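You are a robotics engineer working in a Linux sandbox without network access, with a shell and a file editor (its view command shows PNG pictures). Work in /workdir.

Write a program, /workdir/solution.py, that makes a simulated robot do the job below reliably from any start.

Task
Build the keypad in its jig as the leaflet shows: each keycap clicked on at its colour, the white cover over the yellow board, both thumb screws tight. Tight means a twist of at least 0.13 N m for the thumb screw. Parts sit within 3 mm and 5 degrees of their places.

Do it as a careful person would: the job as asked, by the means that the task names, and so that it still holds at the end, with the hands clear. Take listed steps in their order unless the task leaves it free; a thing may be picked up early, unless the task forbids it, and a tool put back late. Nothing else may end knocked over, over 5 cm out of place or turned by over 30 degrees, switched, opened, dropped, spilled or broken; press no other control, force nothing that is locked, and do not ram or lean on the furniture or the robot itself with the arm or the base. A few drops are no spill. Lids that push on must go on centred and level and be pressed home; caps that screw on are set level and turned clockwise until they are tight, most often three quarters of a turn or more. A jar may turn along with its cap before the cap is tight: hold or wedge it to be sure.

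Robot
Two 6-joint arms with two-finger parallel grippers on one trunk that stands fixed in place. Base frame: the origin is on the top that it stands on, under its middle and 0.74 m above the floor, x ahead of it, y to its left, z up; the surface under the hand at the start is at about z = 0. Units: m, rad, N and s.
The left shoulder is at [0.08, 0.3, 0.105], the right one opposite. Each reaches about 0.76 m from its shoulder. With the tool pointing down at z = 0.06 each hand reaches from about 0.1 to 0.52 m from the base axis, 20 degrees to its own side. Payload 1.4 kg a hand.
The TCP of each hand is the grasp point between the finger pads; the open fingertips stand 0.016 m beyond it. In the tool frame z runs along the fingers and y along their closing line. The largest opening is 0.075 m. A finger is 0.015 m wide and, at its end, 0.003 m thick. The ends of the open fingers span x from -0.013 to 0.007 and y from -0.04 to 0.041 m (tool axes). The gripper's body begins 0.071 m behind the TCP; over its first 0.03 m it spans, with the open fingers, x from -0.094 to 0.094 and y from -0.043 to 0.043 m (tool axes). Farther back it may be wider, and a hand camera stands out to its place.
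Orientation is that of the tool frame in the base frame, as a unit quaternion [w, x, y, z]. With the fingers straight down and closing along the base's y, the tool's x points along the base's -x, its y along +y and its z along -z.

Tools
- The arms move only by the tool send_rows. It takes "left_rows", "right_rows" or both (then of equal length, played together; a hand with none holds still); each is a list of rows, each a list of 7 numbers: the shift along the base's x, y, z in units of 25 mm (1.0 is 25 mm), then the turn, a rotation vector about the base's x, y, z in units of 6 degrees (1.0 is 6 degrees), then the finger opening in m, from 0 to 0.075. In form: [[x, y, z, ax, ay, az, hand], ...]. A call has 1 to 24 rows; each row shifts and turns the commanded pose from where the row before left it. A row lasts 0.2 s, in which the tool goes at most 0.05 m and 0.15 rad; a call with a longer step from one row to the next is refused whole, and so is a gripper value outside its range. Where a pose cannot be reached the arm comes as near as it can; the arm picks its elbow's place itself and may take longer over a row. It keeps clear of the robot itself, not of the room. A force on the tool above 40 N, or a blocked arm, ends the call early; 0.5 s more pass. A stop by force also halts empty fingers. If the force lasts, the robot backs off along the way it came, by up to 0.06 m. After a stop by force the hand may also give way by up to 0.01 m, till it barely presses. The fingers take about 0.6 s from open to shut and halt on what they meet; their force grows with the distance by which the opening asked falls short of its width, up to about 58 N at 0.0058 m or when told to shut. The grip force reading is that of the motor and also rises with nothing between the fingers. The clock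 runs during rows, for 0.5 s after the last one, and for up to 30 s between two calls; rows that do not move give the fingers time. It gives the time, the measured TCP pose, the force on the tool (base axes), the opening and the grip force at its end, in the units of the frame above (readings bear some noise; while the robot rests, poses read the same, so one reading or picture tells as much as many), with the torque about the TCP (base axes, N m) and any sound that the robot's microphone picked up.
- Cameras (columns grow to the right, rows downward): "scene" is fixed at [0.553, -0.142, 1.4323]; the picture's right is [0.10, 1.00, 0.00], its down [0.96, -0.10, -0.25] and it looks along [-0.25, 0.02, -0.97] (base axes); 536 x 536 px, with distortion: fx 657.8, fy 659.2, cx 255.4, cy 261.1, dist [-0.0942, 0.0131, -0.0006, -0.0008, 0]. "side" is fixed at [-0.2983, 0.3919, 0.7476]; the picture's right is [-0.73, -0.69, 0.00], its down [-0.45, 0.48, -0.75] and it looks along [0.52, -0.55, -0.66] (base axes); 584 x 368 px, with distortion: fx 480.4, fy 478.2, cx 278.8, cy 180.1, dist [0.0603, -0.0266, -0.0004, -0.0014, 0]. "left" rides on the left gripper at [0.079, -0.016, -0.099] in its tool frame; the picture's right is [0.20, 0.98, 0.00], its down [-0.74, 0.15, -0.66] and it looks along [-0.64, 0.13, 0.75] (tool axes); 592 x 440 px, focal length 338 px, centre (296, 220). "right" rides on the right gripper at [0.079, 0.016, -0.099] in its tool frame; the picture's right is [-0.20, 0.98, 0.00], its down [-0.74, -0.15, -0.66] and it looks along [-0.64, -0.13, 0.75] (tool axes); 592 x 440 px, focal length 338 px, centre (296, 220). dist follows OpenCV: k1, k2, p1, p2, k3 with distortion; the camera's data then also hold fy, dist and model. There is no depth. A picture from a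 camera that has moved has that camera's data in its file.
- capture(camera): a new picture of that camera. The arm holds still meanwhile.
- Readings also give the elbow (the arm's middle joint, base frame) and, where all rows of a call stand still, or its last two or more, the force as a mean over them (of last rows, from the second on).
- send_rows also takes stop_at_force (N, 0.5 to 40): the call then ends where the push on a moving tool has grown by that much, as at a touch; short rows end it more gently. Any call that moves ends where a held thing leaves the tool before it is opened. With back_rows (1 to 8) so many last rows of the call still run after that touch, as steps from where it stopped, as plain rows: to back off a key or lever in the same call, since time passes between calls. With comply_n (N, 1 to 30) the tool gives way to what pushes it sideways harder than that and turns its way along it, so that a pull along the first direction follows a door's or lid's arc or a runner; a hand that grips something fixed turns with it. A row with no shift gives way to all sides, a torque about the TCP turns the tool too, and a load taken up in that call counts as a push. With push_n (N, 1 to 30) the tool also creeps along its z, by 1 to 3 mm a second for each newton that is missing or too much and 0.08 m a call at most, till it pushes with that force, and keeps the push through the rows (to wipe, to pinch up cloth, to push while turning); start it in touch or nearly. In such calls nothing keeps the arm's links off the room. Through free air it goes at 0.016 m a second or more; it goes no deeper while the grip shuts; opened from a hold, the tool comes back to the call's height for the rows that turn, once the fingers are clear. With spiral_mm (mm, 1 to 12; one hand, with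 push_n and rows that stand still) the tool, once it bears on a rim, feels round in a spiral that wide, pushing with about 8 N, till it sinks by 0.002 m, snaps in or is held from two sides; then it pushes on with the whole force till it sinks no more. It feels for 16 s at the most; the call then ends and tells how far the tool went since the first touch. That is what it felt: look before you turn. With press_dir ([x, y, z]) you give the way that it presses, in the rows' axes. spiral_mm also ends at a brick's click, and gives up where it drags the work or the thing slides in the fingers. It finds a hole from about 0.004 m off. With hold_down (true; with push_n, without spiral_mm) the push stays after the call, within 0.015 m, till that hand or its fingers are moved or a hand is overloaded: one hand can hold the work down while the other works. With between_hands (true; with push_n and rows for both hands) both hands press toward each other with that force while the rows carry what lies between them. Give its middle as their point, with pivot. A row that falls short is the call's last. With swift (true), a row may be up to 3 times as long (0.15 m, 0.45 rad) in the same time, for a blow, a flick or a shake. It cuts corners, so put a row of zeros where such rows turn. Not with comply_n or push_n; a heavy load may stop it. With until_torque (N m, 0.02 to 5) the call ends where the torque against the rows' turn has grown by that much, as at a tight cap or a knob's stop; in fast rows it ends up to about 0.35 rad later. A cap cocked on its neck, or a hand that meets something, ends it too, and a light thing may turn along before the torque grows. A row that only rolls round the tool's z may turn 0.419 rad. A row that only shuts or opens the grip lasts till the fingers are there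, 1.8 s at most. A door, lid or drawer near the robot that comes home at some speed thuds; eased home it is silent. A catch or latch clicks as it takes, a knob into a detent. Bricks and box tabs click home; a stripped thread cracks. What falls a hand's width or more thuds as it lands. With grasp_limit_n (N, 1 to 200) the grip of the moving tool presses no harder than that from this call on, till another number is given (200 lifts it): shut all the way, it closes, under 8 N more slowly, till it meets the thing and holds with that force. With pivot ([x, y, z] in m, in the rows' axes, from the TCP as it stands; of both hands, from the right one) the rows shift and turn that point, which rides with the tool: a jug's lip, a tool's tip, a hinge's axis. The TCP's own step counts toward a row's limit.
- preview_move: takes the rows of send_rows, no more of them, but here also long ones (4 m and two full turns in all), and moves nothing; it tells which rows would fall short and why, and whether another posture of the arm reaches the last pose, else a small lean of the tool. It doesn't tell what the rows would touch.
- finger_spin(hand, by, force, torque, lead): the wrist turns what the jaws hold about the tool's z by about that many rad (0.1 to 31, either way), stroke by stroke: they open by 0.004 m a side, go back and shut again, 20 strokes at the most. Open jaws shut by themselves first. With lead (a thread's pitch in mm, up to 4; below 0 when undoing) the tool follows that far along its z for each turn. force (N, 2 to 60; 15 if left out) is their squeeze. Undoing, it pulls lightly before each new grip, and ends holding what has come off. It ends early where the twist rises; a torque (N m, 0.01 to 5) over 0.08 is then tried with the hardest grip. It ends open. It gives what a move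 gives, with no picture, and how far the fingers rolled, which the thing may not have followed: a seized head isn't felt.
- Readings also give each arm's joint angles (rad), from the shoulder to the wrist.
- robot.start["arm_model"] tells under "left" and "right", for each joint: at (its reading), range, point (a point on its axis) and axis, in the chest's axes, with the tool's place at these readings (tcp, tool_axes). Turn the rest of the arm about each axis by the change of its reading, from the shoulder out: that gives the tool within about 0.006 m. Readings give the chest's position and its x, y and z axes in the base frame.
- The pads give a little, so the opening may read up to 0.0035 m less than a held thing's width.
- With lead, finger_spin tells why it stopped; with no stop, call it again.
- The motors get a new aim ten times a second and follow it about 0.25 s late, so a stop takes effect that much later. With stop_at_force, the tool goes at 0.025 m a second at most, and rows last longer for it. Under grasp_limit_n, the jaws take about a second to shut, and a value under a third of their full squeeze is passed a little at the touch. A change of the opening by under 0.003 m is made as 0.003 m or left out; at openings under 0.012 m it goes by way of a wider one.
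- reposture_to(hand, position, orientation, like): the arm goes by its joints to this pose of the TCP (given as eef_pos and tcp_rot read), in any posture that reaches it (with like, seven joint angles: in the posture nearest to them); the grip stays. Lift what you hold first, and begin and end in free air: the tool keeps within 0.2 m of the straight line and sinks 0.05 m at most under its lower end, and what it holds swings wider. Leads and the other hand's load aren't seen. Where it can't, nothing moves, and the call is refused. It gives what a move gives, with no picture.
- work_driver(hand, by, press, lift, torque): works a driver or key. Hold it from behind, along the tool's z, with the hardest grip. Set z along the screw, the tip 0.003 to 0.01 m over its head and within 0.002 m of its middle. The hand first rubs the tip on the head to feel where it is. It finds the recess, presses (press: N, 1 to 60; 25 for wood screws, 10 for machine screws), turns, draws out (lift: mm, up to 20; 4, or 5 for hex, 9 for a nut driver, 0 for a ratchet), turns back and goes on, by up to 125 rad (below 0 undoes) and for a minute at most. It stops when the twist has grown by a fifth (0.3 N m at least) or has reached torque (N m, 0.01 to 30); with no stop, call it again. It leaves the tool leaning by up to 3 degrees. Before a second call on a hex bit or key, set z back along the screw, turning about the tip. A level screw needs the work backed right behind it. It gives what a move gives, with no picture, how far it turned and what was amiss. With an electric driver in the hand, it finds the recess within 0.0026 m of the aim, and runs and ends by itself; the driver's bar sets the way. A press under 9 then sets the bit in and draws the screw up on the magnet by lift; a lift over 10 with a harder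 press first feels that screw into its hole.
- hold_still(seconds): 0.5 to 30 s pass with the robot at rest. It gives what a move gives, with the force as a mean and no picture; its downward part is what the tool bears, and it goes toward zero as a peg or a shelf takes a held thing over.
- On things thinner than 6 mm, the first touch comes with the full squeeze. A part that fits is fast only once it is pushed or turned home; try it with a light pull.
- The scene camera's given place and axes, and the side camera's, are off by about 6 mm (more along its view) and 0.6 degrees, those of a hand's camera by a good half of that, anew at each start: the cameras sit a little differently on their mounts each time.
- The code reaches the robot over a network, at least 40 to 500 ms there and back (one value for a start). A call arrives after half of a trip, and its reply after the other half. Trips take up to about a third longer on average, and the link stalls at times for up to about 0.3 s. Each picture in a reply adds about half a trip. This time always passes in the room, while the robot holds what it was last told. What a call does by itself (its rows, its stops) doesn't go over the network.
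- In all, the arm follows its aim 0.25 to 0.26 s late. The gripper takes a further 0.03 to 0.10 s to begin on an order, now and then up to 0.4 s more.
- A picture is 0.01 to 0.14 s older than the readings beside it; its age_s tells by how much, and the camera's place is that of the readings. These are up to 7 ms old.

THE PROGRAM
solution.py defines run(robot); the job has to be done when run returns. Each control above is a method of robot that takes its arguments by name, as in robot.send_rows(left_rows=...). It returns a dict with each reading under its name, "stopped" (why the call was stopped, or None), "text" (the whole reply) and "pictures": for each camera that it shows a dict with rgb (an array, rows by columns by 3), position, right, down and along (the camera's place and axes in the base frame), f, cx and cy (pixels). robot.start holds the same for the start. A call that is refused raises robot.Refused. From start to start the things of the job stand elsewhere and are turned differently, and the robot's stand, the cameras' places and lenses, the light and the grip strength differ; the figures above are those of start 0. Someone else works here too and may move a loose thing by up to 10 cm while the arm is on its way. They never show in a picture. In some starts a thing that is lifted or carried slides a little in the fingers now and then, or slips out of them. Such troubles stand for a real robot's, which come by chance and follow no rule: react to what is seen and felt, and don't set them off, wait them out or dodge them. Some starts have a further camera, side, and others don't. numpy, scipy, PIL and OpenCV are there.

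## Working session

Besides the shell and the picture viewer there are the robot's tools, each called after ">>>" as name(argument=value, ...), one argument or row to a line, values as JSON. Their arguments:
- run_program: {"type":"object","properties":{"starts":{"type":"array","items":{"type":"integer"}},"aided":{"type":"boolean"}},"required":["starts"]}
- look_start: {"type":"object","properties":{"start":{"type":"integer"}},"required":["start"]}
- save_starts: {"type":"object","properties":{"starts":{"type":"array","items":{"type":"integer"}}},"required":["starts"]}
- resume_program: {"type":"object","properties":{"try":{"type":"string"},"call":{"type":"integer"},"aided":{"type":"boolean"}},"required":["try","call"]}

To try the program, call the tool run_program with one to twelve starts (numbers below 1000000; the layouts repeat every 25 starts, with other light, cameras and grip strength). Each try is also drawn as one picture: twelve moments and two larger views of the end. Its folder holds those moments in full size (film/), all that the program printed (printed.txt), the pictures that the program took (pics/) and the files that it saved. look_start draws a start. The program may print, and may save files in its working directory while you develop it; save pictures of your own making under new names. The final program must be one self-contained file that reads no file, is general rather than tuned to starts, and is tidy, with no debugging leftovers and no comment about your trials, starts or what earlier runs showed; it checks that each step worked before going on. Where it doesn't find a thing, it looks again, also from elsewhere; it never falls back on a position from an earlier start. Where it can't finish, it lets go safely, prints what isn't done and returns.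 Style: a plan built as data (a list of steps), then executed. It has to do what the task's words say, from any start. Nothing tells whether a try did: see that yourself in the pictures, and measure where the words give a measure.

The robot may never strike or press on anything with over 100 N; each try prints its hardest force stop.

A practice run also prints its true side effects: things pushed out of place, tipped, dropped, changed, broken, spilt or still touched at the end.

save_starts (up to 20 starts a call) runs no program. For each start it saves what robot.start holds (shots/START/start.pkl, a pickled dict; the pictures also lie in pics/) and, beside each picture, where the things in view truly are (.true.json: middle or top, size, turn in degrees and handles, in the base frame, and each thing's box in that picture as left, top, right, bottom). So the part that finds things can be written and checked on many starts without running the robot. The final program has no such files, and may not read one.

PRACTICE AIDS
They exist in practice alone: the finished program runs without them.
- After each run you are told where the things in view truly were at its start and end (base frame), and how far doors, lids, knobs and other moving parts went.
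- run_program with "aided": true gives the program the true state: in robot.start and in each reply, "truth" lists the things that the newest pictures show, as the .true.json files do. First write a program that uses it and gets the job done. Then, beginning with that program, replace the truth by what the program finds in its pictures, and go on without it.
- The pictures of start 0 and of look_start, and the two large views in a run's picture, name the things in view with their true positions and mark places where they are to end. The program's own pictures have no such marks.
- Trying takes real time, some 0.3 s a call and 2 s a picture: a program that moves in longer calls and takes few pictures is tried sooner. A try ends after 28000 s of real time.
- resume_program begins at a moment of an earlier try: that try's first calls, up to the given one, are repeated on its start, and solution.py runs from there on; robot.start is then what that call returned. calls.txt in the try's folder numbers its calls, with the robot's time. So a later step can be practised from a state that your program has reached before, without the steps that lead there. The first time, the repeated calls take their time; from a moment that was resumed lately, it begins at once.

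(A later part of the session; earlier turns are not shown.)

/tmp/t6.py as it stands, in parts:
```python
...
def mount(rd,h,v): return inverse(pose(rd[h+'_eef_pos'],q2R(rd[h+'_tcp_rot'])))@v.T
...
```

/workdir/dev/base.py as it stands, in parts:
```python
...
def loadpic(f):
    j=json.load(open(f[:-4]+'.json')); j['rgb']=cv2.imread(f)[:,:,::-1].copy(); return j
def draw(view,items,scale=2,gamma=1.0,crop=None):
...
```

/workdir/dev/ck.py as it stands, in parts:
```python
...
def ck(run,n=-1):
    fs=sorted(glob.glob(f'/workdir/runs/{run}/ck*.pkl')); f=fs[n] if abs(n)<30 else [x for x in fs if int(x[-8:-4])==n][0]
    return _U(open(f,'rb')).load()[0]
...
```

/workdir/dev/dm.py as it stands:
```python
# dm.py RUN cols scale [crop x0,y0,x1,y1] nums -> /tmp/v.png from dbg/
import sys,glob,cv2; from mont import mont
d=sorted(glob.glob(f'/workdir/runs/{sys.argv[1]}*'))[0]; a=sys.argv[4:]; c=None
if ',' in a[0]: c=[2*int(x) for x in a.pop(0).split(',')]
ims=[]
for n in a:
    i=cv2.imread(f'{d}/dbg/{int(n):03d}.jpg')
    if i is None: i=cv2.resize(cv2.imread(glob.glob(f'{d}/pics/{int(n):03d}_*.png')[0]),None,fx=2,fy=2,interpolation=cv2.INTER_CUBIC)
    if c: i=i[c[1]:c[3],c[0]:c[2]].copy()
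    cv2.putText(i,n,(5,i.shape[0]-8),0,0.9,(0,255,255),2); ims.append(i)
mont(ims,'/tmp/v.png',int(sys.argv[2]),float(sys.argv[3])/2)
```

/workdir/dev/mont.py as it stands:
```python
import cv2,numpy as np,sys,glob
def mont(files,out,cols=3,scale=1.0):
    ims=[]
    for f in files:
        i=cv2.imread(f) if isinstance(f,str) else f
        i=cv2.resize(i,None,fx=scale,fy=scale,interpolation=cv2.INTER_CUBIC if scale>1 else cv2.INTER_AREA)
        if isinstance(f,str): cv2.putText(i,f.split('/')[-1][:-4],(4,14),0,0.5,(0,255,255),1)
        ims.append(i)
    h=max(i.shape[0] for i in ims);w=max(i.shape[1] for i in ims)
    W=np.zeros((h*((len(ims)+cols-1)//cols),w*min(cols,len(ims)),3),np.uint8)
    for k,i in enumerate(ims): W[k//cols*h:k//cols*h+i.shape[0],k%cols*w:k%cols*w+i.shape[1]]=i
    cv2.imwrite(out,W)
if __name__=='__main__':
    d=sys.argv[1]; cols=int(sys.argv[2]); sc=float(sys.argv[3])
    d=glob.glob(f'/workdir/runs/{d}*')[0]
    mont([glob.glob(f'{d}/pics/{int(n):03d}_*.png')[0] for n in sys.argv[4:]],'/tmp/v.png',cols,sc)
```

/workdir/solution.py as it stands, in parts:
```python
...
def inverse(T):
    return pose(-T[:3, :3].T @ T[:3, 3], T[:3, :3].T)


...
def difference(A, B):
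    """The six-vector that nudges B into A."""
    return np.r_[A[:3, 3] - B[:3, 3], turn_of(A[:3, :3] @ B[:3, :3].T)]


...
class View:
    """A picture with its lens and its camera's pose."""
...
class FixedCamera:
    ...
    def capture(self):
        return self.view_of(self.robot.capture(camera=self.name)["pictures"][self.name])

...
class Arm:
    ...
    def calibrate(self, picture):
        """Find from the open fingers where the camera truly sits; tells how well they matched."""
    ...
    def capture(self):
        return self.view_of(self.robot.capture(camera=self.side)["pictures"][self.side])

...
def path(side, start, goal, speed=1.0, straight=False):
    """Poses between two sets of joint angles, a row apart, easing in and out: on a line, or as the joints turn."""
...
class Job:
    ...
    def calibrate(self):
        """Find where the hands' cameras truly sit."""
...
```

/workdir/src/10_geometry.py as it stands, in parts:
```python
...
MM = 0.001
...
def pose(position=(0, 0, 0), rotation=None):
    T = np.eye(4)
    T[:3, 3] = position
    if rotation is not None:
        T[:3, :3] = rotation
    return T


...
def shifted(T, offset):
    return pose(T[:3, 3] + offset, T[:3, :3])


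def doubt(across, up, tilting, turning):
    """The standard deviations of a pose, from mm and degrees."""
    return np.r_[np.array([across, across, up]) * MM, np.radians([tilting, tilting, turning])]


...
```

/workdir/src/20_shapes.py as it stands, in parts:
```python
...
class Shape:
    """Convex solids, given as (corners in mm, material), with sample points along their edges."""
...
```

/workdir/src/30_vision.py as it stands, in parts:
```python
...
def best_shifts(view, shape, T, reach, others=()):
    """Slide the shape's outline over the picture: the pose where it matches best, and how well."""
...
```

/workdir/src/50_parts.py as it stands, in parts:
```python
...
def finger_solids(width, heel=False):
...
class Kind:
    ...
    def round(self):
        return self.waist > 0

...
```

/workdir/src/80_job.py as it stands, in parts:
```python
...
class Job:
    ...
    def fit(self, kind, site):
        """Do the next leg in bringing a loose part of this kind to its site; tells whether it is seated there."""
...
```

```bash
cd /workdir; cat dev/lg.sh; cat dev/debug.py dev/trace.py; grep -n "DROPPED\|LOST\|TROUBLE" runs/037_start120/log.txt | cut -c1-220
```

```text
#!/bin/bash
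# usage: lg.sh RUNDIR from to  -> log lines between those call numbers, shortened
awk -v a=$2 -v b=$3 '$1+0>=a && $1+0<=b && $1 ~ /^[0-9]+$/' /workdir/runs/$1/log.txt | sed -E "s/stopped in row ([0-9]+) \((left|right) hand\): /r\1 /; s/the force on the tool changed by as much as was asked; the commanded pose now lies on the row's line, as far along as the tool got/FORCE/; s/call send_rows //; s/ +/ /g" | cut -c1-${4:-230}
# ---- dev only
import pickle as _pk, time as _time, os as _os
np.set_printoptions(precision=1,suppress=True,linewidth=200)
DBG=dict(n=0,calls=0)
def fmt(T): return f'[{T[0,3]*1e3:.1f} {T[1,3]*1e3:.1f} {T[2,3]*1e3:.1f} yaw {np.degrees(heading(T)):.1f} tilt {np.degrees(tilt(T)):.1f}]'
def six(d): return f'{d[:3]*1e3}{np.degrees(d[3:])}'
def dbg_draw(view,shape,T,others,label):
    if not hasattr(view,'dbg'):
        view.dbg=cv2.resize((255*(view.rgb/255)**0.8).astype(np.uint8)[:,:,::-1],None,fx=2,fy=2,interpolation=cv2.INTER_CUBIC); view.lines=0
    o=Outline(view,shape,T,others,most=1500)
    if len(o.points):
        at,n,off,al=o.search(T,2)
        for p,f,a in zip(at,off,al):
            q=(p+0.5)*2-0.5; cv2.circle(view.dbg,(int(q[0]*16),int(q[1]*16)),14,(0,255,0) if a>0 and abs(f)<1 else (255,0,255),-1,cv2.LINE_AA,4)
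    view.lines+=1; cv2.putText(view.dbg,label,(5,26*view.lines),0,0.8,(0,0,255),2)
    _os.makedirs('dbg',exist_ok=True); cv2.imwrite(f'dbg/{getattr(view,"n",0):03d}.jpg',view.dbg)
_match=World.match
def _m(self,view,thing,T,cov):
    f=_match(self,view,thing,T,cov)
    if not DBG.get('quiet'): dbg_draw(view,thing.kind.shape,f.T,self.scene(view,thing),f'{getattr(view,"n",0)} {thing.kind.name} {f.score:.2f} {f.count}')
    return f
World.match=_m
for _c in (Arm,FixedCamera):
    def _wrap(f):
        def g(self):
            v=f(self); v.n=DBG['calls']; return v
        return g
    _c.capture=_wrap(_c.capture)
class Spy:
    def __init__(s,r): s.r=r; s.start=r.start; s.Refused=r.Refused; s.truth=r.start.get('truth')
    def __getattr__(s,k):
        def f(**kw):
            o=getattr(s.r,k)(**kw); DBG['calls']+=1; s.truth=o.get('truth',s.truth); s.last=o
            if k!='capture':
                extra={x:o[x] for x in o if not x.startswith(('left_','right_','chest','left joints','right joints')) and x not in('clock','text','truth','pictures','stops so far') and not x.startswith('stopped in') and o[x] is not None}
                if extra: print('   call',DBG['calls'],k,extra)
            return o
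        return f
import io as _io
class _P(_pk.Pickler):
    def persistent_id(s,o):
        if isinstance(o,Spy): return 'robot'
        if isinstance(o,Kind): return 'K:'+o.name
        if isinstance(o,type) and globals().get(o.__name__) is o and o.__module__==__name__: return 'C:'+o.__name__
class _U(_pk.Unpickler):
    def persistent_load(s,p):
        if p=='robot': return s.robot
        if p[:2]=='C:': return globals()[p[2:]]
        return {k.name:k for k in list(globals().values())+list(CAPS.values()) if isinstance(k,Kind)}[p[2:]]
def save_ck(obj):
    with open(f'ck{DBG["calls"]:04d}.pkl','wb') as f: _P(f).dump(obj)
    print('CK',DBG['calls'])
def load_ck(robot,run,call):
    import glob
    u=_U(open(glob.glob(f'/workdir/runs/{run}*/ck{call:04d}.pkl')[0],'rb')); u.robot=Spy(robot); DBG['calls']=call
    return u.load()
REC=[]
_play=Arm.play
def _p(self,poses,still=1,**o):
    q0,a0=self.joints,self.aim; r=_play(self,poses,still,**o)
    REC.append(dict(side=self.side,q0=q0,a0=a0,q=self.joints,aim=self.aim,F=self.force,M=np.array(self.reply[self.side+'_wrist_torque']),o=o,n=len(poses),call=DBG['calls'],want=getattr(self,'_want',None))); self._want=None
    with open('rec.pkl','wb') as f: _pk.dump(REC,f)
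    return r
Arm.play=_p
_cmd=Arm.line
def _c2(self,a,j,*r,**k): self._want=j; return _cmd(self,a,j,*r,**k)
Arm.line=_c2
# ---- dev only: tracing of the job
def log(*a):
    with open('log.txt','a') as f: print(f'{DBG["calls"]:4d}',*a,file=f)
def _spy_get(s,k):
    def f(**kw):
        if DBG['calls']>DBG.get('cap',1200): raise RuntimeError('call cap')
        try: o=getattr(s.r,k)(**kw)
        except s.Refused as e: DBG['calls']+=1; log('   REFUSED',k,e); raise
        DBG['calls']+=1; s.last=o
        if k=='capture': s.truth=o.get('truth')
        if k=='preview_move':
            if 'every row' not in o['text']: log('   preview',o['text'][:300].replace('\n',' / '))
        elif k!='capture':
            DBG['clock']=o['clock']
            extra={x:o[x] for x in o if not x.startswith(('left_','right_','chest','left joints','right joints')) and x not in('clock','text','truth','pictures','stops so far') and not x.startswith('stopped in') and o[x] is not None}
            if extra: log('   call',k,extra)
        return o
    return f
Spy.__getattr__=_spy_get
def _wrapm(cls,name,before=None,after=None):
    f=getattr(cls,name)
    def g(self,*a,**k):
        if before: before(self,*a,**k)
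        r=f(self,*a,**k)
        if after: after(self,r,*a,**k)
        return r
    g.__name__=name; setattr(cls,name,g)
SC=[]
def _oa(self,r,view,thing,*a,**k):
    if r.sought: SC.append(f'{thing.kind.name[:5]}{"*" if thing.holder else ""} {r.score:.2f}')
_wrapm(World,'observe',None,_oa); _wrapm(World,'observe_held',None,_oa)
def _true(job,thing):
    tr=job.robot.truth
    if not tr: return
    tr=tr['things'] if isinstance(tr,dict) else tr
    key={'case':'keypad case','board':'keypad board','cover':'keypad cover'}.get(thing.kind.name,thing.kind.name)
    c=[t for t in tr if key in t['name']]
    if not c: return
    t=min(c,key=lambda t:norm(np.array(t['centre'])-thing.place[:3,3]))
    y=np.radians(t['yaw']); y=y if thing.kind.round or abs(wrap(y-heading(thing.place)))<1.6 else y+np.pi
    T=flat(*t['centre'][:2],y,t['centre'][2]-t['size'][2]/2)
    return (T@flat(-0.0065,0) if thing.kind is CASE else T),t['tilt']
def _off(job):
    t=DBG.get('thing'); s=DBG.get('site'); P=job.place(s)
    return six(difference(t.place,P@flat(0,0,heading(t.place)-heading(P) if t.kind.round else 0)))
def _la(self,r,arm,*a,**k):
    t=DBG.get('thing'); s=DBG.get('site'); x=''
    if t is not None and s is not None:
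        x='off '+_off(self)
        if s.base is not JIG and self.world.of(s.base):
            a,b=_true(self,t),_true(self,self.world.of(s.base)[0])
            if a and b: x+=f' TRUE {(a[0][:3,3]-(b[0]@s.at)[:3,3])*1e3} tilt {a[1]},{b[1]}'
    elif t is not None:
        a=_true(self,t); x=fmt(t.place)+(f' TRUE {fmt(a[0])} {a[1]}' if a else '')
    log('   look',' '.join(SC),x); SC.clear()
_wrapm(Job,'look',lambda s,*a,**k:SC.clear(),_la)
def _pb(self,thing,grasp):
    DBG['thing']=thing; DBG['site']=None
    log(' pick',thing.kind.name,fmt(thing.T),grasp.room.arm.side,f'cost {grasp.cost:.1f} lean {np.degrees(np.arcsin(grasp.T[2,0])):.0f}')
def _pa(self,r,thing,grasp): log('   grip',six(difference(thing.grip,inverse(inverse(thing.T)@grasp.T))),thing.holder.width)
_wrapm(Job,'pick',_pb,_pa)
def _qb(self,thing,site,grasp):
    DBG['thing']=thing; DBG['site']=site; log(' put',thing.kind.name,fmt(self.place(site)),site.ledge,f'cost {grasp.cost:.1f} tool x {grasp.T[:3,0].round(2).tolist()}')
_wrapm(Job,'put',_qb)
_wrapm(Job,'seated',lambda s,t,site: log('   contact',_off(s),t.holder.force),lambda s,r,t,site: log('   SEATED' if r else '   MISSED',t.kind.name,site.ledge))
_wrapm(Arm,'lower',None,lambda s,r,a,b,*x: r or log('   lowered',six(difference(s.T,b)),s.force))
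def _tb(self,kind,site):
    DBG['site']=site; DBG['thing']=min(self.world.of(kind),key=lambda t:norm(t.T[:3,3]-self.place(site)[:3,3]))
_wrapm(Job,'tighten',_tb)
_wrapm(Arm,'spin',lambda s,a: log('   spin from',(s.T[:3,3]-DBG['thing'].T[:3,3])*1e3,f'{s.side} by {a:.2f} q6 {s.joints[5]:.2f}'),lambda s,r,a: log('   spin to',(s.T[:3,3]-DBG['thing'].T[:3,3])*1e3,s.width,f'q6 {s.joints[5]:.2f}'))
_wrapm(Job,'take_stock',lambda s,*v:DBG.update(known=list(s.world.things)),lambda s,r,*v: log('STOCK missing',[k.name for k in s.missing()],*[f'| {t.kind.name} {fmt(t.T)}'+' STRAY'*t.stray for t in s.world.things if t not in DBG['known']]))
_wrapm(Job,'seek',lambda s,*a,**k: DBG.update(quiet=True),lambda s,*a,**k: DBG.update(quiet=False))
_id=identify
def identify(world,views,thing):
    q=DBG.get('quiet'); DBG['quiet']=True; r=_id(world,views,thing); DBG['quiet']=False
    for v in views: world.observe(v,thing,np.inf)
    DBG['quiet']=q; a=DBG.get('job') and _true(DBG['job'],thing)
    log('   IDENTIFY',thing.kind.name,f'{r:.2f} mid',thing.middle*1e3,'axis',thing.T[:3,2].round(2).tolist(),a and f'TRUE {fmt(a[0])} {a[1]}'); return r
_wrapm(World,'forget',lambda s,t: DBG.get('quiet') or log('   forget',t.kind.name))
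_wrapm(Room,'route',None,lambda s,r,*a,**k: (r is None or len(r)>3) and log('   route',r and len(r)))
_ge=gland_evidence
def gland_evidence(*a):
    r=_ge(*a); log('   gland',round(r,3)); return r
14:  30 TROUBLE the fingers missed the case
18:  38 TROUBLE the fingers missed the case
24:  48 TROUBLE the case slipped out of the fingers
26:  58 LOST case [([0.176, 0.146, 0.016], -94.0, 0)]
27:  58 LOST red keycap [([0.248, 0.044, 0.008], -143.0, 0)]
37:  72 DROPPED case jig [ 17.9 -51.5  49.1]
38:  72 TROUBLE slipped on purpose
40:  82 LOST case [([0.235, 0.138, 0.016], -92.0, 0)]
48:  91 TROUBLE the fingers missed the case
52:  99 TROUBLE the fingers missed the case
58: 109 TROUBLE the case slipped out of the fingers
60: 119 LOST case [([0.24, 0.14, 0.016], -97.0, 0)]
67: 126 TROUBLE the fingers missed the case
71: 134 TROUBLE the fingers missed the case
```

View /workdir/runs/037_start120/film.png

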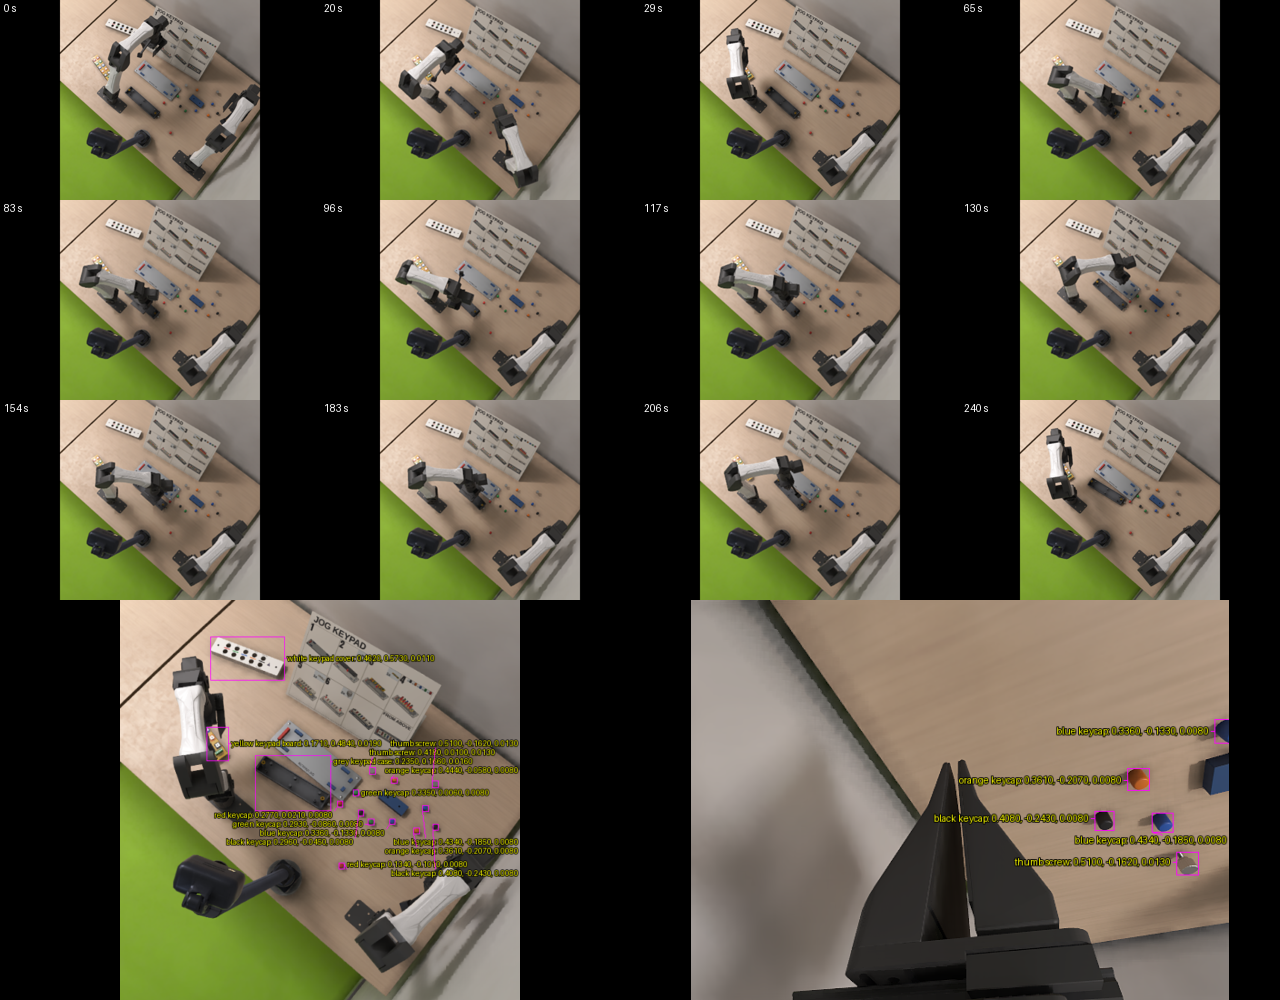

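```bash
cd /workdir; dev/lg.sh 037_start120 20 75 200; grep -n "width" runs/037_start120/calls.txt | head -3; sed -n 25,50p runs/037_start120/calls.txt | cut -c1-150
```

```text
 23 CK cpu 6 clock 29.0
 23 STEP find the parts
 23 gland 0.015
 23 gland 0.163
 23 STOCK missing [] | screw block [385.9 -99.4 -0.0 yaw 89.6 tilt 0.0] | case [165.4 148.6 -0.0 yaw -91.8 tilt 0.0] | cover [464.2 574.8 -0.0 yaw -73.1 tilt 0.0] | board [172.4 488.0 13.0 yaw -102.4 
 23 CK cpu 18 clock 29.0
 23 STEP set the case into the jig
 23 pick case [165.4 148.6 -0.0 yaw -91.8 tilt 0.0] left cost 0.0 lean -0
 26 look jig 0.75 case 0.88 [166.1 149.1 -0.0 yaw -91.9 tilt 0.0] TRUE [166.2 145.5 0.5 yaw -92.0 tilt 0.0] 0
 28 lowered [-0.2 -0.4 -0.2][-0. 0.3 -0.3] [-0.2 0.3 0.9]
 30 TROUBLE the fingers missed the case
 31 pick case [166.1 149.1 -0.0 yaw -91.9 tilt 0.0] left cost 0.4 lean 10
 34 look jig 0.72 case 0.96 [164.4 149.7 0.0 yaw -91.9 tilt 0.0] TRUE [164.2 145.5 0.5 yaw -92.0 tilt 0.0] 0
 36 lowered [-0.1 -0.5 -0.5][-0.1 -0.2 0.1] [-0.3 0.3 1.1]
 38 TROUBLE the fingers missed the case
 39 pick case [164.4 149.7 0.0 yaw -91.9 tilt 0.0] left cost 0.4 lean -10
 42 look jig 0.76 case 0.83 [163.4 150.1 0.0 yaw -91.8 tilt 0.0] TRUE [163.2 145.5 0.5 yaw -92.0 tilt 0.0] 0
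 44 lowered [0.6 0.1 0.2][0.3 0.4 0.3] [-1.3 0.1 1.1]
 47 look case* 0.05 case* 0.42 case* 0.67 jig 0.79 [164.6 150.1 44.0 yaw -91.9 tilt 0.3] TRUE [162.1 145.5 36.5 yaw -91.0 tilt 0.0] 18
 48 {'stopped': 'r9 the held thing left the tool; the commanded pose is now the measured one'}
 48 TROUBLE the case slipped out of the fingers
 48 forget case
 58 LOST case [([0.176, 0.146, 0.016], -94.0, 0)]
 58 LOST red keycap [([0.248, 0.044, 0.008], -143.0, 0)]
 58 gland 0.018
 58 gland 0.29
 58 STOCK missing [] | case [177.1 152.3 -0.0 yaw -94.2 tilt 0.0] | red keycap [255.7 41.5 -0.0 yaw 0.0 tilt 0.0]
 58 pick case [177.1 152.3 -0.0 yaw -94.2 tilt 0.0] left cost 0.4 lean -10
 63 look jig 0.75 case 0.82 [177.1 154.9 -0.0 yaw -94.4 tilt 0.0] TRUE [176.5 152.5 0.5 yaw -94.0 tilt 0.0] 0
 65 lowered [ 0.2 1.5 -0.3][ 0.2 0.2 -0. ] [-0.2 -0.1 1. ]
 68 look case* 0.80 jig 0.80 [175.0 155.4 44.7 yaw -94.5 tilt 0.1] TRUE [173.5 153.5 44.5 yaw -94.0 tilt 0.0] 0
 68 grip [-4.4 -0.8 0.1][-0.3 -0.5 -0.6] 0.0547
 68 put case [336.1 172.3 8.0 yaw -90.1 tilt 0.0] 0.008 cost 1.7 tool x [0.01, 0.99, -0.17]
 72 DROPPED case jig [ 17.9 -51.5 49.1]
 72 TROUBLE slipped on purpose
 72 forget case
25 58.7 s send_rows
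26 58.8 s capture
27 59.2 s preview_move
28 62.2 s send_rows
29 63.6 s send_rows
30 65.1 s send_rows
31 66.8 s send_rows
32 67.8 s preview_move
33 69.2 s send_rows
34 69.4 s capture
35 69.8 s preview_move
36 72.7 s send_rows
37 74.1 s send_rows
38 75.4 s send_rows
39 77.1 s send_rows
40 78.0 s preview_move
41 79.8 s send_rows
42 79.9 s capture
43 80.5 s preview_move
44 83.3 s send_rows
45 85.1 s send_rows
46 87.2 s send_rows
47 87.4 s capture
48 90.4 s send_rows
49 92.1 s send_rows
50 92.3 s preview_move
```

```bash
cd /workdir; for r in runs/035*; do grep -h -A4 "pick \(case\|board\|cover\)" $r/log.txt | grep " grip " | awk '{print $NF}' | tr '\n' ' '; echo; done; diff src_bak_1000/60_arm.py src/60_arm.py | head -60
```

```text
0.0555 0.0553 0.0555 0.045 0.0555 
0.0552 0.0556 
0.0448 0.0555 
0.0555 0.0448 
0.0552 0.0448 0.0557 
0.0552 0.045 0.0555 
0.0552 0.0448 0.0557 
0.0554 0.0446 0.0554 
0.0552 0.0447 
0.0554 0.0449 0.0556 
127,128c127,129
<             stopped = self.reply["stopped"]
<             if stopped:
---
>             stopped, short = self.reply["stopped"], any("out of reach" in name for name in self.reply)
>             self.refused += [self.aim] * short
>             if stopped or short:
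131c132
<         if self.held and not self.grips(self.held.kind):
---
>         if self.held and not self.grips(self.held):
132a134,135
>         if short:
>             raise Trouble(f"the {self.side} arm fell short")
144,145c147,149
<     def grips(self, kind):
<         return -0.004 < self.width - kind.width < 0.0015
---
>     def grips(self, thing):
>         least, most = (-0.0018, 0.01) if thing.stray else (-0.004, 0.0015)
>         return least < self.width - thing.kind.width < most
165,167c169,172
<         if stopped:
<             raise Trouble(f"the {self.side} arm stopped: {stopped}")
<         self.sag += 0.3 * np.clip(joints - self.joints, -0.005, 0.005)
---
>         if stopped or norm(difference(link_frames(self.side, joints)[-1], self.reading)[:3]) > 0.015:
>             self.relax()
>             raise Trouble(f"the {self.side} arm did not get through: {stopped}")
>         self.sag += 0.3 * np.clip(joints - self.joints, -0.02, 0.02)
```

```bash
cd /workdir; ls runs/037_start120 runs/037_start120/pics | head -40; cat runs/037_start120/printed.txt | head -5; cd dev; python3 dm.py 037_start120 2 0.55 26 42 47 68; head -22 ../runs/037_start120/log.txt | cut -c1-200
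```

```text
runs/037_start120:
calls.txt
ck0000.pkl
ck0023.pkl
dbg
film
film.png
log.txt
pics
printed.txt
rec.pkl
seek0058.pkl
seek0082.pkl
seek0119.pkl
solution.py

runs/037_start120/pics:
000_left.json
000_left.png
000_right.json
000_right.png
000_scene.json
000_scene.png
000_side.json
000_side.png
005_left.json
005_left.png
007_left.json
007_left.png
009_left.json
009_left.png
012_left.json
012_left.png
014_right.json
014_right.png
017_right.json
017_right.png
019_right.json
019_right.png
021_right.json
Trouble: the fingers missed the case
Trouble: the fingers missed the case
Trouble: the case slipped out of the fingers
Trouble: slipped on purpose
Trouble: the fingers missed the case
   0 STEP check the cameras
   0 CK cpu 0 clock None
   0 STEP find the jig
  23 CK cpu 6 clock 29.0
  23 STEP find the parts
  23    gland 0.015
  23    gland 0.163
  23 STOCK missing [] | screw block [385.9 -99.4 -0.0 yaw 89.6 tilt 0.0] | case [165.4 148.6 -0.0 yaw -91.8 tilt 0.0] | cover [464.2 574.8 -0.0 yaw -73.1 tilt 0.0] | board [172.4 488.0 13.0 yaw -102.4
  23 CK cpu 18 clock 29.0
  23 STEP set the case into the jig
  23  pick case [165.4 148.6 -0.0 yaw -91.8 tilt 0.0] left cost 0.0 lean -0
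  26    look jig 0.75 case 0.88 [166.1 149.1 -0.0 yaw -91.9 tilt 0.0] TRUE [166.2 145.5 0.5 yaw -92.0 tilt 0.0] 0
  28    lowered [-0.2 -0.4 -0.2][-0.   0.3 -0.3] [-0.2  0.3  0.9]
  30 TROUBLE the fingers missed the case
  31  pick case [166.1 149.1 -0.0 yaw -91.9 tilt 0.0] left cost 0.4 lean 10
  34    look jig 0.72 case 0.96 [164.4 149.7 0.0 yaw -91.9 tilt 0.0] TRUE [164.2 145.5 0.5 yaw -92.0 tilt 0.0] 0
  36    lowered [-0.1 -0.5 -0.5][-0.1 -0.2  0.1] [-0.3  0.3  1.1]
  38 TROUBLE the fingers missed the case
  39  pick case [164.4 149.7 0.0 yaw -91.9 tilt 0.0] left cost 0.4 lean -10
  42    look jig 0.76 case 0.83 [163.4 150.1 0.0 yaw -91.8 tilt 0.0] TRUE [163.2 145.5 0.5 yaw -92.0 tilt 0.0] 0
  44    lowered [0.6 0.1 0.2][0.3 0.4 0.3] [-1.3  0.1  1.1]
  47    look case* 0.05 case* 0.42 case* 0.67 jig 0.79 [164.6 150.1 44.0 yaw -91.9 tilt 0.3] TRUE [162.1 145.5 36.5 yaw -91.0 tilt 0.0] 18
```

View /tmp/v.png

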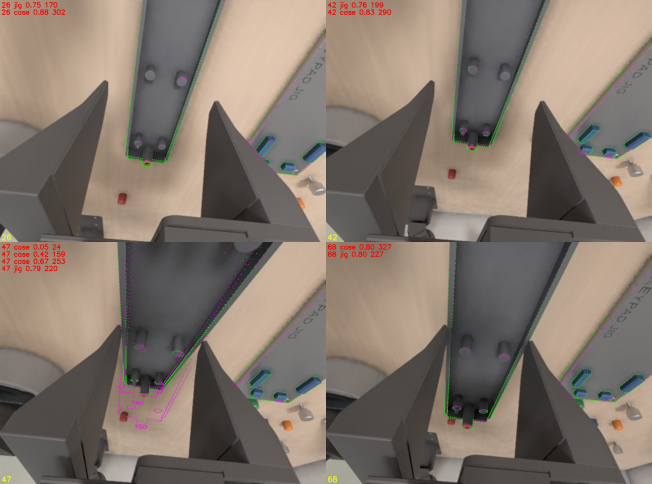

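```bash
cd /workdir/dev; cat ck.py; cat base.py | head -60; cat ../runs/037_start120/pics/000_left.json | head -c 600
```

```text
import sys; sys.path.insert(0,'/workdir/dev')
from base import *
import pickle as _pk
class Dummy:
    class Refused(Exception): pass
class _U(_pk.Unpickler):
    def persistent_load(s,p):
        if p=='robot': return Dummy()
        if p[:2]=='C:': return globals()[p[2:]]
        return {k.name:k for k in list(globals().values())+list(CAPS.values()) if isinstance(k,Kind)}[p[2:]]
    def find_class(s,m,n):
        return globals()[n] if n in globals() and m not in('numpy','builtins') and not m.startswith('numpy') else super().find_class(m,n)
def ck(run,n=-1):
    fs=sorted(glob.glob(f'/workdir/runs/{run}/ck*.pkl')); f=fs[n] if abs(n)<30 else [x for x in fs if int(x[-8:-4])==n][0]
    return _U(open(f,'rb')).load()[0]
def picfiles(run):
    calls=[int(l.split()[0]) for l in open(f'/workdir/runs/{run}/calls.txt') if 'capture' in l and l.split()[0].isdigit()]
    fs=[f for f in sorted(glob.glob(f'/workdir/runs/{run}/pics/*.png'),key=lambda f:int(os.path.basename(f).split('_')[0])) if not os.path.basename(f).startswith('000')]
    return dict(zip(calls,fs))
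import glob,json,pickle,sys,os
for _f in sorted(glob.glob('/workdir/src/[0-8]*.py')):
    exec(compile(open(_f).read(),_f,'exec'))
from mont import mont
np.set_printoptions(precision=2,suppress=True,linewidth=170)
def loadpic(f):
    j=json.load(open(f[:-4]+'.json')); j['rgb']=cv2.imread(f)[:,:,::-1].copy(); return j
def draw(view,items,scale=2,gamma=1.0,crop=None):
    im=(255*(view.rgb/255)**gamma).astype(np.uint8)[:,:,::-1]
    im=cv2.resize(im,None,fx=scale,fy=scale,interpolation=cv2.INTER_CUBIC)
    for it in items:
        sh,T=it[:2]; o=Outline(view,sh,T,*it[2:],most=2000)
        if len(o.points)==0: continue
        at,n,off,al=o.search(T,2)
        for p,f,a in zip(at,off,al):
            q=(p+0.5)*scale-0.5
            cv2.circle(im,(int(q[0]*16),int(q[1]*16)),int(7*scale),(0,255,0) if a>0 and abs(f)<1 else (255,0,255),-1,cv2.LINE_AA,4)
    if crop: im=im[int(crop[1]*scale):int(crop[3]*scale),int(crop[0]*scale):int(crop[2]*scale)]
    return im
{"position": [0.3199, 0.2812, 0.2327], "right": [-0.2126, 0.9771, -0.01], "down": [0.7328, 0.1663, 0.6599], "along": [0.6464, 0.133, -0.7513], "f": 337.7, "cx": 296.0, "cy": 220.0, "age_s": 0.03}
```

```bash
cd /workdir/dev; cat > /tmp/a.py <<'E'
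import sys; sys.path.insert(0,'/workdir/dev')
from ck import *
for run in sorted(glob.glob('/workdir/runs/037*')):
    r=os.path.basename(run); job=ck(r,0); out=[]
    for arm in job.arms:
        pic=loadpic(f'{run}/pics/000_{arm.side}.png'); m=arm.mount.copy()
        arm.mount=inverse(arm.reading)@View(pic).T; g=arm.mount.copy(); s=arm.calibrate(pic)
        d=difference(m,g); out.append(f'{s:.2f} {d[:3]*1e3} {np.degrees(d[3:])}')
    print(r,*out)
E
python3 /tmp/a.py
cat > /workdir/dev/w.py <<'E'
def run(robot):
    print(robot.start['text'])
    for k in range(3):
        o=robot.send_rows(left_rows=[[0,0,0,0,0,0,0.0]]*2); print(o['left_width'],o['left_gripper_force'],o['stopped'])
    robot.capture(camera='left')
E
cp /workdir/dev/w.py /workdir/solution.py
```

```text
037_start100 0.87 [-2.97  2.03 -0.28] [-0.11 -0.22  0.05] 0.83 [ 3.06 -0.71 -5.01] [-0.05 -0.22  0.03]
037_start101 0.96 [ 0.3   1.27 -2.11] [ 0.13 -0.26 -0.06] 0.89 [-0.86 -0.38 -1.15] [ 0.03  0.02 -0.09]
037_start103 0.96 [ 4.51 -2.43 -0.1 ] [-0.05 -0.17 -0.03] 0.95 [0.48 0.44 1.05] [ 0.08 -0.17 -0.08]
037_start107 0.94 [ 0.01 -0.64 -0.03] [-0.03 -0.38 -0.03] 0.92 [1.78 2.72 0.93] [-0.2  -0.32  0.1 ]
037_start113 0.85 [ 0.9  -0.69  3.1 ] [ 0.07  0.12 -0.03] 0.91 [-0.25 -2.88  2.39] [ 0.06 -0.29 -0.05]
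037_start120 0.29 [0. 0. 0.] [0. 0. 0.] 0.96 [-0.16  1.42  0.21] [ 0.07 -0.04 -0.09]
037_start122 0.86 [-1.91  1.26 -0.64] [ 0.11 -0.42 -0.08] 0.92 [2.29 4.18 1.08] [-0.07 -0.16  0.  ]
037_start123 0.88 [-0.75 -2.43 -3.27] [ 0.44 -0.41 -0.21] 0.94 [ 3.15  2.14 -7.83] [ 0.07 -0.32 -0.03]
037_start124 0.84 [-0.38 -4.4  -1.62] [ 0.14 -0.08 -0.  ] 0.91 [-5.64 -2.75 -1.2 ] [-0.3  -0.41  0.1 ]
037_start143 0.92 [-0.17 -0.47  0.35] [-0.06 -0.21 -0.02] 0.96 [-1.1  -0.39 -1.75] [ 0.11 -0.22 -0.12]
```

>>> resume_program(
  try="037_start120",
  call=29,
  aided=true,
)

```text
start 120: the program ran to its end; ended at 67 s after 4 calls; force stops 0; side effects: pad case is still touched; picture: runs/038_start120/film.png
truly, at the start (base frame, m): grey keypad case middle [0.166, 0.139, 0.016], turned -92.0 degrees; yellow keypad board middle [0.171, 0.484, 0.019], turned -102.0 degrees; white keypad cover middle [0.462, 0.573, 0.011], turned -73.0 degrees; red keycap middle [0.134, -0.101, 0.008], turned -123.0 degrees; red keycap middle [0.248, 0.044, 0.008], turned -143.0 degrees; green keycap middle [0.293, -0.086, 0.008], turned 89.0 degrees; green keycap middle [0.335, 0.006, 0.008], turned -68.0 degrees; blue keycap middle [0.434, -0.185, 0.008], turned 23.0 degrees; blue keycap middle [0.336, -0.133, 0.008], turned -122.0 degrees; orange keycap middle [0.444, -0.058, 0.008], turned -70.0 degrees; orange keycap middle [0.361, -0.207, 0.008], turned -12.0 degrees; black keycap middle [0.296, -0.045, 0.008], turned -114.0 degrees; black keycap middle [0.408, -0.243, 0.008], turned 99.0 degrees; thumb screw middle [0.418, 0.01, 0.013], turned 124.0 degrees; thumb screw middle [0.51, -0.162, 0.013], turned -77.0 degrees; leaflet middle [0.567, 0.192, 0.133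], turned -83.0 degrees
truly, at the end (base frame, m): grey keypad case middle [0.164, 0.139, 0.016], turned -92.0 degrees; yellow keypad board middle [0.171, 0.484, 0.019], turned -102.0 degrees; white keypad cover middle [0.462, 0.573, 0.011], turned -73.0 degrees; red keycap middle [0.134, -0.101, 0.008], turned -123.0 degrees; red keycap middle [0.248, 0.044, 0.008], turned -143.0 degrees; green keycap middle [0.293, -0.086, 0.008], turned 89.0 degrees; green keycap middle [0.335, 0.006, 0.008], turned -68.0 degrees; blue keycap middle [0.434, -0.185, 0.008], turned 23.0 degrees; blue keycap middle [0.336, -0.133, 0.008], turned -122.0 degrees; orange keycap middle [0.444, -0.058, 0.008], turned -70.0 degrees; orange keycap middle [0.361, -0.207, 0.008], turned -12.0 degrees; black keycap middle [0.296, -0.045, 0.008], turned -114.0 degrees; black keycap middle [0.408, -0.243, 0.008], turned 99.0 degrees; thumb screw middle [0.418, 0.01, 0.013], turned 124.0 degrees; thumb screw middle [0.51, -0.162, 0.013], turned -77.0 degrees; screw block middle [0.385, -0.1, 0.007], turned -90.0 degrees
clock: 63.6
left_eef_pos: [0.1607, 0.1546, 0.0298]
left_tcp_rot: [-0.013, 0.707, 0.707, -0.015]
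left_ft_force: [-1.1, 1.0, 0.3]
left_mean force: [-0.57, 0.7, 1.25]
left_wrist_torque: [-0.02, -0.04, 0.0]
left_width: 0.036
left_gripper_force: 55.1
left_joint angles: [1.054, -0.131, 0.0, 2.335, 0.955, 1.534, -0.518]
left_elbow: [0.053, 0.3119, 0.3667]
right_eef_pos: [0.2037, -0.3262, 0.1496]
right_tcp_rot: [0.0, 0.091, 0.996, -0.001]
right_ft_force: [0.7, 0.4, -0.6]
right_mean force: [0.44, 0.2, 0.1]
right_wrist_torque: [0.0, 0.02, 0.0]
right_width: 0.0038
right_gripper_force: 0.0
right_joint angles: [-0.178, -0.307, 0.0, 1.986, 1.463, 1.573, 0.003]
right_elbow: [0.001, -0.2891, 0.3571]
left joints allow a turn about the tool's z of: [1.571, -2.793]
chest position: [0.0, -0.0001, 0.1049]
chest axes: [[1.0, 0.0, 0.0], [0.0, 1.0, 0.0], [0.0, 0.0, 1.0]]
0.036 54.7 None
0.036 55.0 None
0.036 54.7 None
```

```bash
cd /workdir/dev; cat > /tmp/a.py <<'E'
import sys; sys.path.insert(0,'/workdir/dev')
from ck import *
run='/workdir/runs/037_start120'; job=ck('037_start120',0); arm=job.arms[0]
pic=loadpic(f'{run}/pics/000_left.png')
view, fingers, given = View(pic), Shape(finger_solids(arm.width / MM), 1.0), inverse(arm.mount)
view.free[300:] = 0
b=best_shifts(view, fingers, given, 30); print(b[1],difference(b[0],given)*1e3)
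rough = pose(b[0][:3, 3], given[:3, :3])
found = fit(view, fingers, rough, np.diag(doubt(5, 5, 0.25, 0.25) ** -2), (), (12, 10, 8, 6, 4, 3, 2), given); print(found.score,difference(found.T,given)*1e3)
cv2.imwrite('/tmp/v.png',np.hstack([draw(view,[(fingers,T)],1) for T in (given,found.T)]))
for d in product((-5,0,5),repeat=3):
    f=fit(view, fingers, shifted(given,np.array(d)*MM), np.diag(doubt(5, 5, 0.25, 0.25) ** -2), (), (12, 10, 8, 6, 4, 3, 2), given)
    if f.score>0.5: print(d,round(f.score,2),difference(inverse(f.T),arm.mount)*1e3)
E
python3 /tmp/a.py
```

```text
0.32487422227859497 [ 3.05 -2.28 -0.13 17.73 23.63  0.57]
0.2867383512544803 [ 2.83 -2.25 -1.4   3.83  2.62  7.18]
(-5, -5, -5) 0.89 [-8.17  2.28  9.55  5.72 -8.09 -2.84]
(-5, -5, 0) 0.89 [-8.17  2.28  9.55  5.73 -8.12 -2.83]
(-5, 0, -5) 0.89 [-8.17  2.28  9.55  5.73 -8.11 -2.86]
(-5, 0, 0) 0.89 [-8.17  2.28  9.55  5.73 -8.12 -2.85]
(-5, 0, 5) 0.89 [-8.17  2.28  9.55  5.73 -8.1  -2.84]
(-5, 5, -5) 0.89 [-8.17  2.28  9.55  5.72 -8.09 -2.89]
(0, -5, -5) 0.89 [-8.17  2.28  9.55  5.73 -8.11 -2.84]
(0, -5, 0) 0.89 [-8.17  2.28  9.55  5.73 -8.1  -2.86]
(0, -5, 5) 0.89 [-8.17  2.28  9.55  5.73 -8.11 -2.86]
(0, 0, -5) 0.9 [-8.17  2.28  9.55  5.73 -8.1  -2.85]
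(0, 0, 0) 0.89 [-8.17  2.28  9.55  5.73 -8.11 -2.84]
(0, 5, -5) 0.89 [-8.17  2.27  9.56  5.72 -8.12 -2.93]
(0, 5, 0) 0.89 [-8.17  2.28  9.56  5.73 -8.12 -2.86]
(5, -5, -5) 0.89 [-8.17  2.28  9.55  5.73 -8.12 -2.86]
```

View /tmp/v.png

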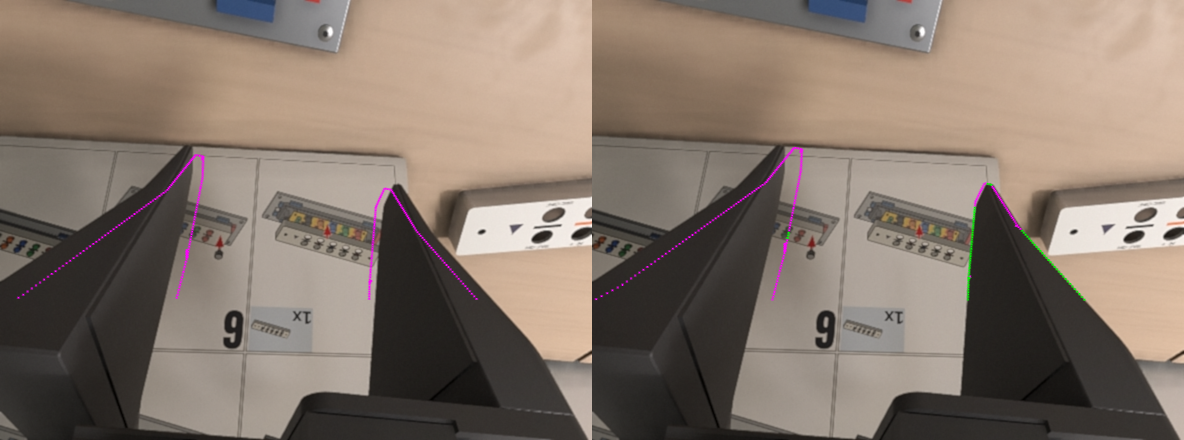

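```bash
cd /workdir; dev/lg.sh 037_start122 28 110 190 | cut -c1-190 | head -70
```

```text
 28 lowered [ 0.6 -1. -0.3][ 0. -0.1 -0.2] [-0.4 0.8 0.6]
 31 look case* 0.93 jig 0.97 [241.9 144.9 44.3 yaw -89.1 tilt 0.1] TRUE [245.9 143.5 44.5 yaw -89.0 tilt 0.0] 0
 31 grip [ 0.5 0.1 -0.6][ 0.1 0. -0.2] 0.0551
 31 put case [332.0 171.2 8.0 yaw -89.8 tilt 0.0] 0.008 cost 1.7 tool x [-0.0, 1.0, -0.0]
 35 DROPPED case jig [ 15.8 -44.2 45.8]
 35 TROUBLE slipped on purpose
 35 forget case
 45 LOST case [([0.248, 0.137, 0.02], -85.0, 6)]
 45 LOST thumb screw [([0.509, -0.085, 0.013], -79.0, 0)]
 45 gland 0.076
 45 gland 0.056
 45 STOCK missing [] | case [243.9 143.8 0.1 yaw 95.6 tilt 0.0] | thumb screw [457.1 -125.2 -0.0 yaw 0.0 tilt 0.0]
 45 pick case [243.9 143.8 0.1 yaw 95.6 tilt 0.0] left cost 1.6 lean 10
 48 look jig 0.71 case 0.92 [245.1 144.3 0.4 yaw 95.5 tilt 0.0] TRUE [248.6 130.5 4.5 yaw 95.0 tilt 0.0] 6
 50 lowered [ 0.1 0.7 -0.2][ 0. 0.1 -0. ] [-0.5 -0.1 1. ]
 53 look case* 0.85 jig 0.93 [246.1 143.8 45.5 yaw 95.4 tilt 1.2] TRUE [249.6 129.5 47.5 yaw 95.0 tilt 0.0] 6
 53 grip [-0.5 -0.9 -1.3][-0.3 -0.7 -0.3] 0.0559
 53 put case [331.9 171.4 7.8 yaw -89.7 tilt 0.0] 0.008 cost 2.1 tool x [0.0, -0.98, 0.19]
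 57 look case* 0.88 jig 0.69 off [ 0.3 1.4 37.9][ 0. -0.1 -0.1]
 59 look case* 0.83 jig 0.77 off [-1.1 0.8 11.3][-0.1 0.6 0.2]
 60 {'stopped': "r9 FORCE"}
 61 contact [0.3 0.1 5.4][-0. 0.1 0. ] [-0.6 -0.1 -0.1]
 62 look case* 0.87 jig 0.91 off [ 0.3 -0. 6.6][1. 0.2 0.1]
 62 MISSED case 0.008
 64 look case* 0.87 jig 0.81 off [-0.4 0. 10.3][0.5 0.2 0.1]
 65 {'stopped': "r10 FORCE"}
 66 contact [-0.5 -1.1 5.5][-0.6 0.1 -0.3] [-0.1 0.5 0.5]
 67 look case* 0.88 jig 0.80 off [-0. -0.8 6.1][ 0.9 0.2 -0.2]
 67 MISSED case 0.008
 69 look case* 0.85 jig 0.84 off [ 0.9 -0.4 10.9][ 0.4 -0.2 -0.4]
 70 {'stopped': "r12 FORCE"}
 71 contact [ 0.7 -3.1 4.8][-1.8 -0.3 -0.3] [0.4 0.4 0.6]
 72 look case* 0.84 jig 0.93 off [ 1.1 -1.9 6.5][ 0.9 -0.3 -0.1]
 72 MISSED case 0.008
 74 look case* 0.83 jig 0.91 off [ 0.1 0.3 11.2][ 0.5 -0.3 -0. ]
 75 {'stopped': "r10 FORCE"}
 76 contact [-0.5 -2.3 5.4][-0.6 -0. 0.1] [-0.7 1.2 1.5]
 77 look case* 0.82 jig 0.81 off [-0.2 -0.8 6.2][ 1.2 -0. 0.2]
 77 MISSED case 0.008
 79 look case* 0.86 jig 0.82 off [-1.3 0.1 10.8][ 0.3 0.2 -0.1]
 80 {'stopped': "r11 FORCE"}
 81 contact [-0.5 -1.5 4.9][-0.9 -0.1 -0.2] [-1.2 2.2 0.8]
 82 look case* 0.82 jig 0.77 off [-0.1 -0.4 6. ][ 1.2 -0.1 0. ]
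 82 MISSED case 0.008
 84 look case* 0.82 jig 0.78 off [-0.4 0.2 11.1][0.3 0. 0.2]
 85 {'stopped': "r10 FORCE"}
 86 contact [-0.3 -1.2 4.8][-0.8 0.4 -0.1] [0.5 1.7 1.7]
 87 look case* 0.80 jig 0.73 off [-0. -0.4 5.5][1.2 0.4 0. ]
 87 MISSED case 0.008
 89 look case* 0.82 jig 0.75 off [ 0.1 0.1 10.8][ 0.4 -0.1 0. ]
 90 {'stopped': "r8 FORCE"}
 91 contact [-1.3 -1. 8.4][-1. 0.2 -0.2] [1.6 1.2 1.5]
 92 look case* 0.81 jig 0.67 off [-1. -0.6 8.6][-0. 0.2 -0.1]
 92 MISSED case 0.008
 94 look case* 0.81 jig 0.69 off [ 0.9 0.5 11.7][-0. -0.1 0.1]
 95 {'stopped': "r12 FORCE"}
 96 contact [ 0.5 -0.4 4. ][-1.3 0. -0.4] [-0.4 0.7 1. ]
 97 look case* 0.70 jig 0.73 off [ 0.3 -0.2 5. ][ 1.1 -0. -0.1]
 97 MISSED case 0.008
 99 look case* 0.68 jig 0.72 off [-0.9 -0.1 10.4][ 0.4 0.1 -0.1]
 100 {'stopped': "r7 FORCE"}
 101 contact [-1.5 -1.8 7.9][-0.4 0.6 0.1] [-2.2 1.5 -0.1]
 102 look case* 0.70 jig 0.74 off [-1. -1.2 8. ][-0.2 0.6 0.2]
 102 MISSED case 0.008
 104 look case* 0.72 jig 0.70 off [-0.9 -1. 11.4][-0. 0.2 0.1]
 105 {'stopped': "r9 FORCE"}
 106 contact [-3.3 -1.6 7.6][-1.4 0.4 -0.3] [0.5 2.4 0.8]
 107 look case* 0.69 jig 0.73 off [-3.6 -1.9 7.4][-1. 0.3 -0. ]
 107 MISSED case 0.008
 109 look case* 0.76 jig 0.72 off [-0.1 0.2 11.7][ 0.7 -0. -0.3]
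```

```bash
cd /workdir; for s in 124 101; do echo == $s; grep -v "STEP\|CK\|gland" runs/037_start$s/log.txt | sed -n '2,22p' | cut -c1-190; done
```

```text
== 124
  26    look jig 0.77 case 0.90 [219.0 169.5 -0.0 yaw -99.7 tilt 0.0] TRUE [215.1 167.4 0.5 yaw -100.0 tilt 0.0] 0
  28    lowered [ 0.2  2.2 -0.2][-0.2 -0.1  0.6] [-0.1 -0.8  1.1]
  32    look case* 0.97 jig 0.85 [219.6 169.6 45.5 yaw -99.9 tilt 0.3] TRUE [216.1 167.4 45.5 yaw -100.0 tilt 0.0] 0
  32    grip [-0.5 -0.2 -0.5][-0.2  0.3 -0. ] 0.0553
  32  put case [339.5 170.9 8.0 yaw -90.2 tilt 0.0] 0.008 cost 1.7 tool x [0.0, 1.0, -0.01]
  36 DROPPED case jig [  4.3 -20.4  46.6]
  36 TROUBLE slipped on purpose
  36    forget case
  46 LOST case [([0.262, 0.153, 0.02], -90.0, 9)]
  46 TROUBLE there is no way to bring the case to its place
  56 TROUBLE there is no way to bring the case to its place
  66 TROUBLE there is no way to bring the case to its place
  76 TROUBLE there is no way to bring the case to its place
  86 TROUBLE there is no way to bring the case to its place
  96 TROUBLE there is no way to bring the case to its place
 106 TROUBLE there is no way to bring the case to its place
 116 TROUBLE there is no way to bring the case to its place
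 116 GIVE UP
== 101
  27    look case 0.82 [107.4 146.0 0.0 yaw -153.8 tilt 0.0] TRUE [101.8 144.8 0.5 yaw -154.0 tilt 0.0] 0
  29    lowered [-0.1 -0.  -0.7][ 0.2 -0.  -0.2] [ 0.1 -0.5  0.3]
  32    look case* 0.79 [107.8 145.0 44.8 yaw -153.8 tilt 0.1] TRUE [101.8 144.8 44.5 yaw -154.0 tilt 0.0] 0
  32    grip [-0.2  0.  -0.8][-0.1  0.2 -0.2] 0.0553
  32  put case [290.4 19.9 8.0 yaw -90.3 tilt 0.0] 0.008 cost 1.7 tool x [0.01, 1.0, -0.0]
  35    call send_rows {'heard': 'thud'}
  37 DROPPED case jig [-51.9 -45.2 132.2]
  37 TROUBLE slipped on purpose
  37    forget case
  46 LOST case [([0.215, 0.072, 0.021], -89.0, 10)]
  46 TROUBLE there is no way to bring the case to its place
  56 TROUBLE there is no way to bring the case to its place
  66 TROUBLE there is no way to bring the case to its place
  76 TROUBLE there is no way to bring the case to its place
  86 TROUBLE there is no way to bring the case to its place
  96 TROUBLE there is no way to bring the case to its place
 106 TROUBLE there is no way to bring the case to its place
 116 TROUBLE there is no way to bring the case to its place
 116 GIVE UP
```

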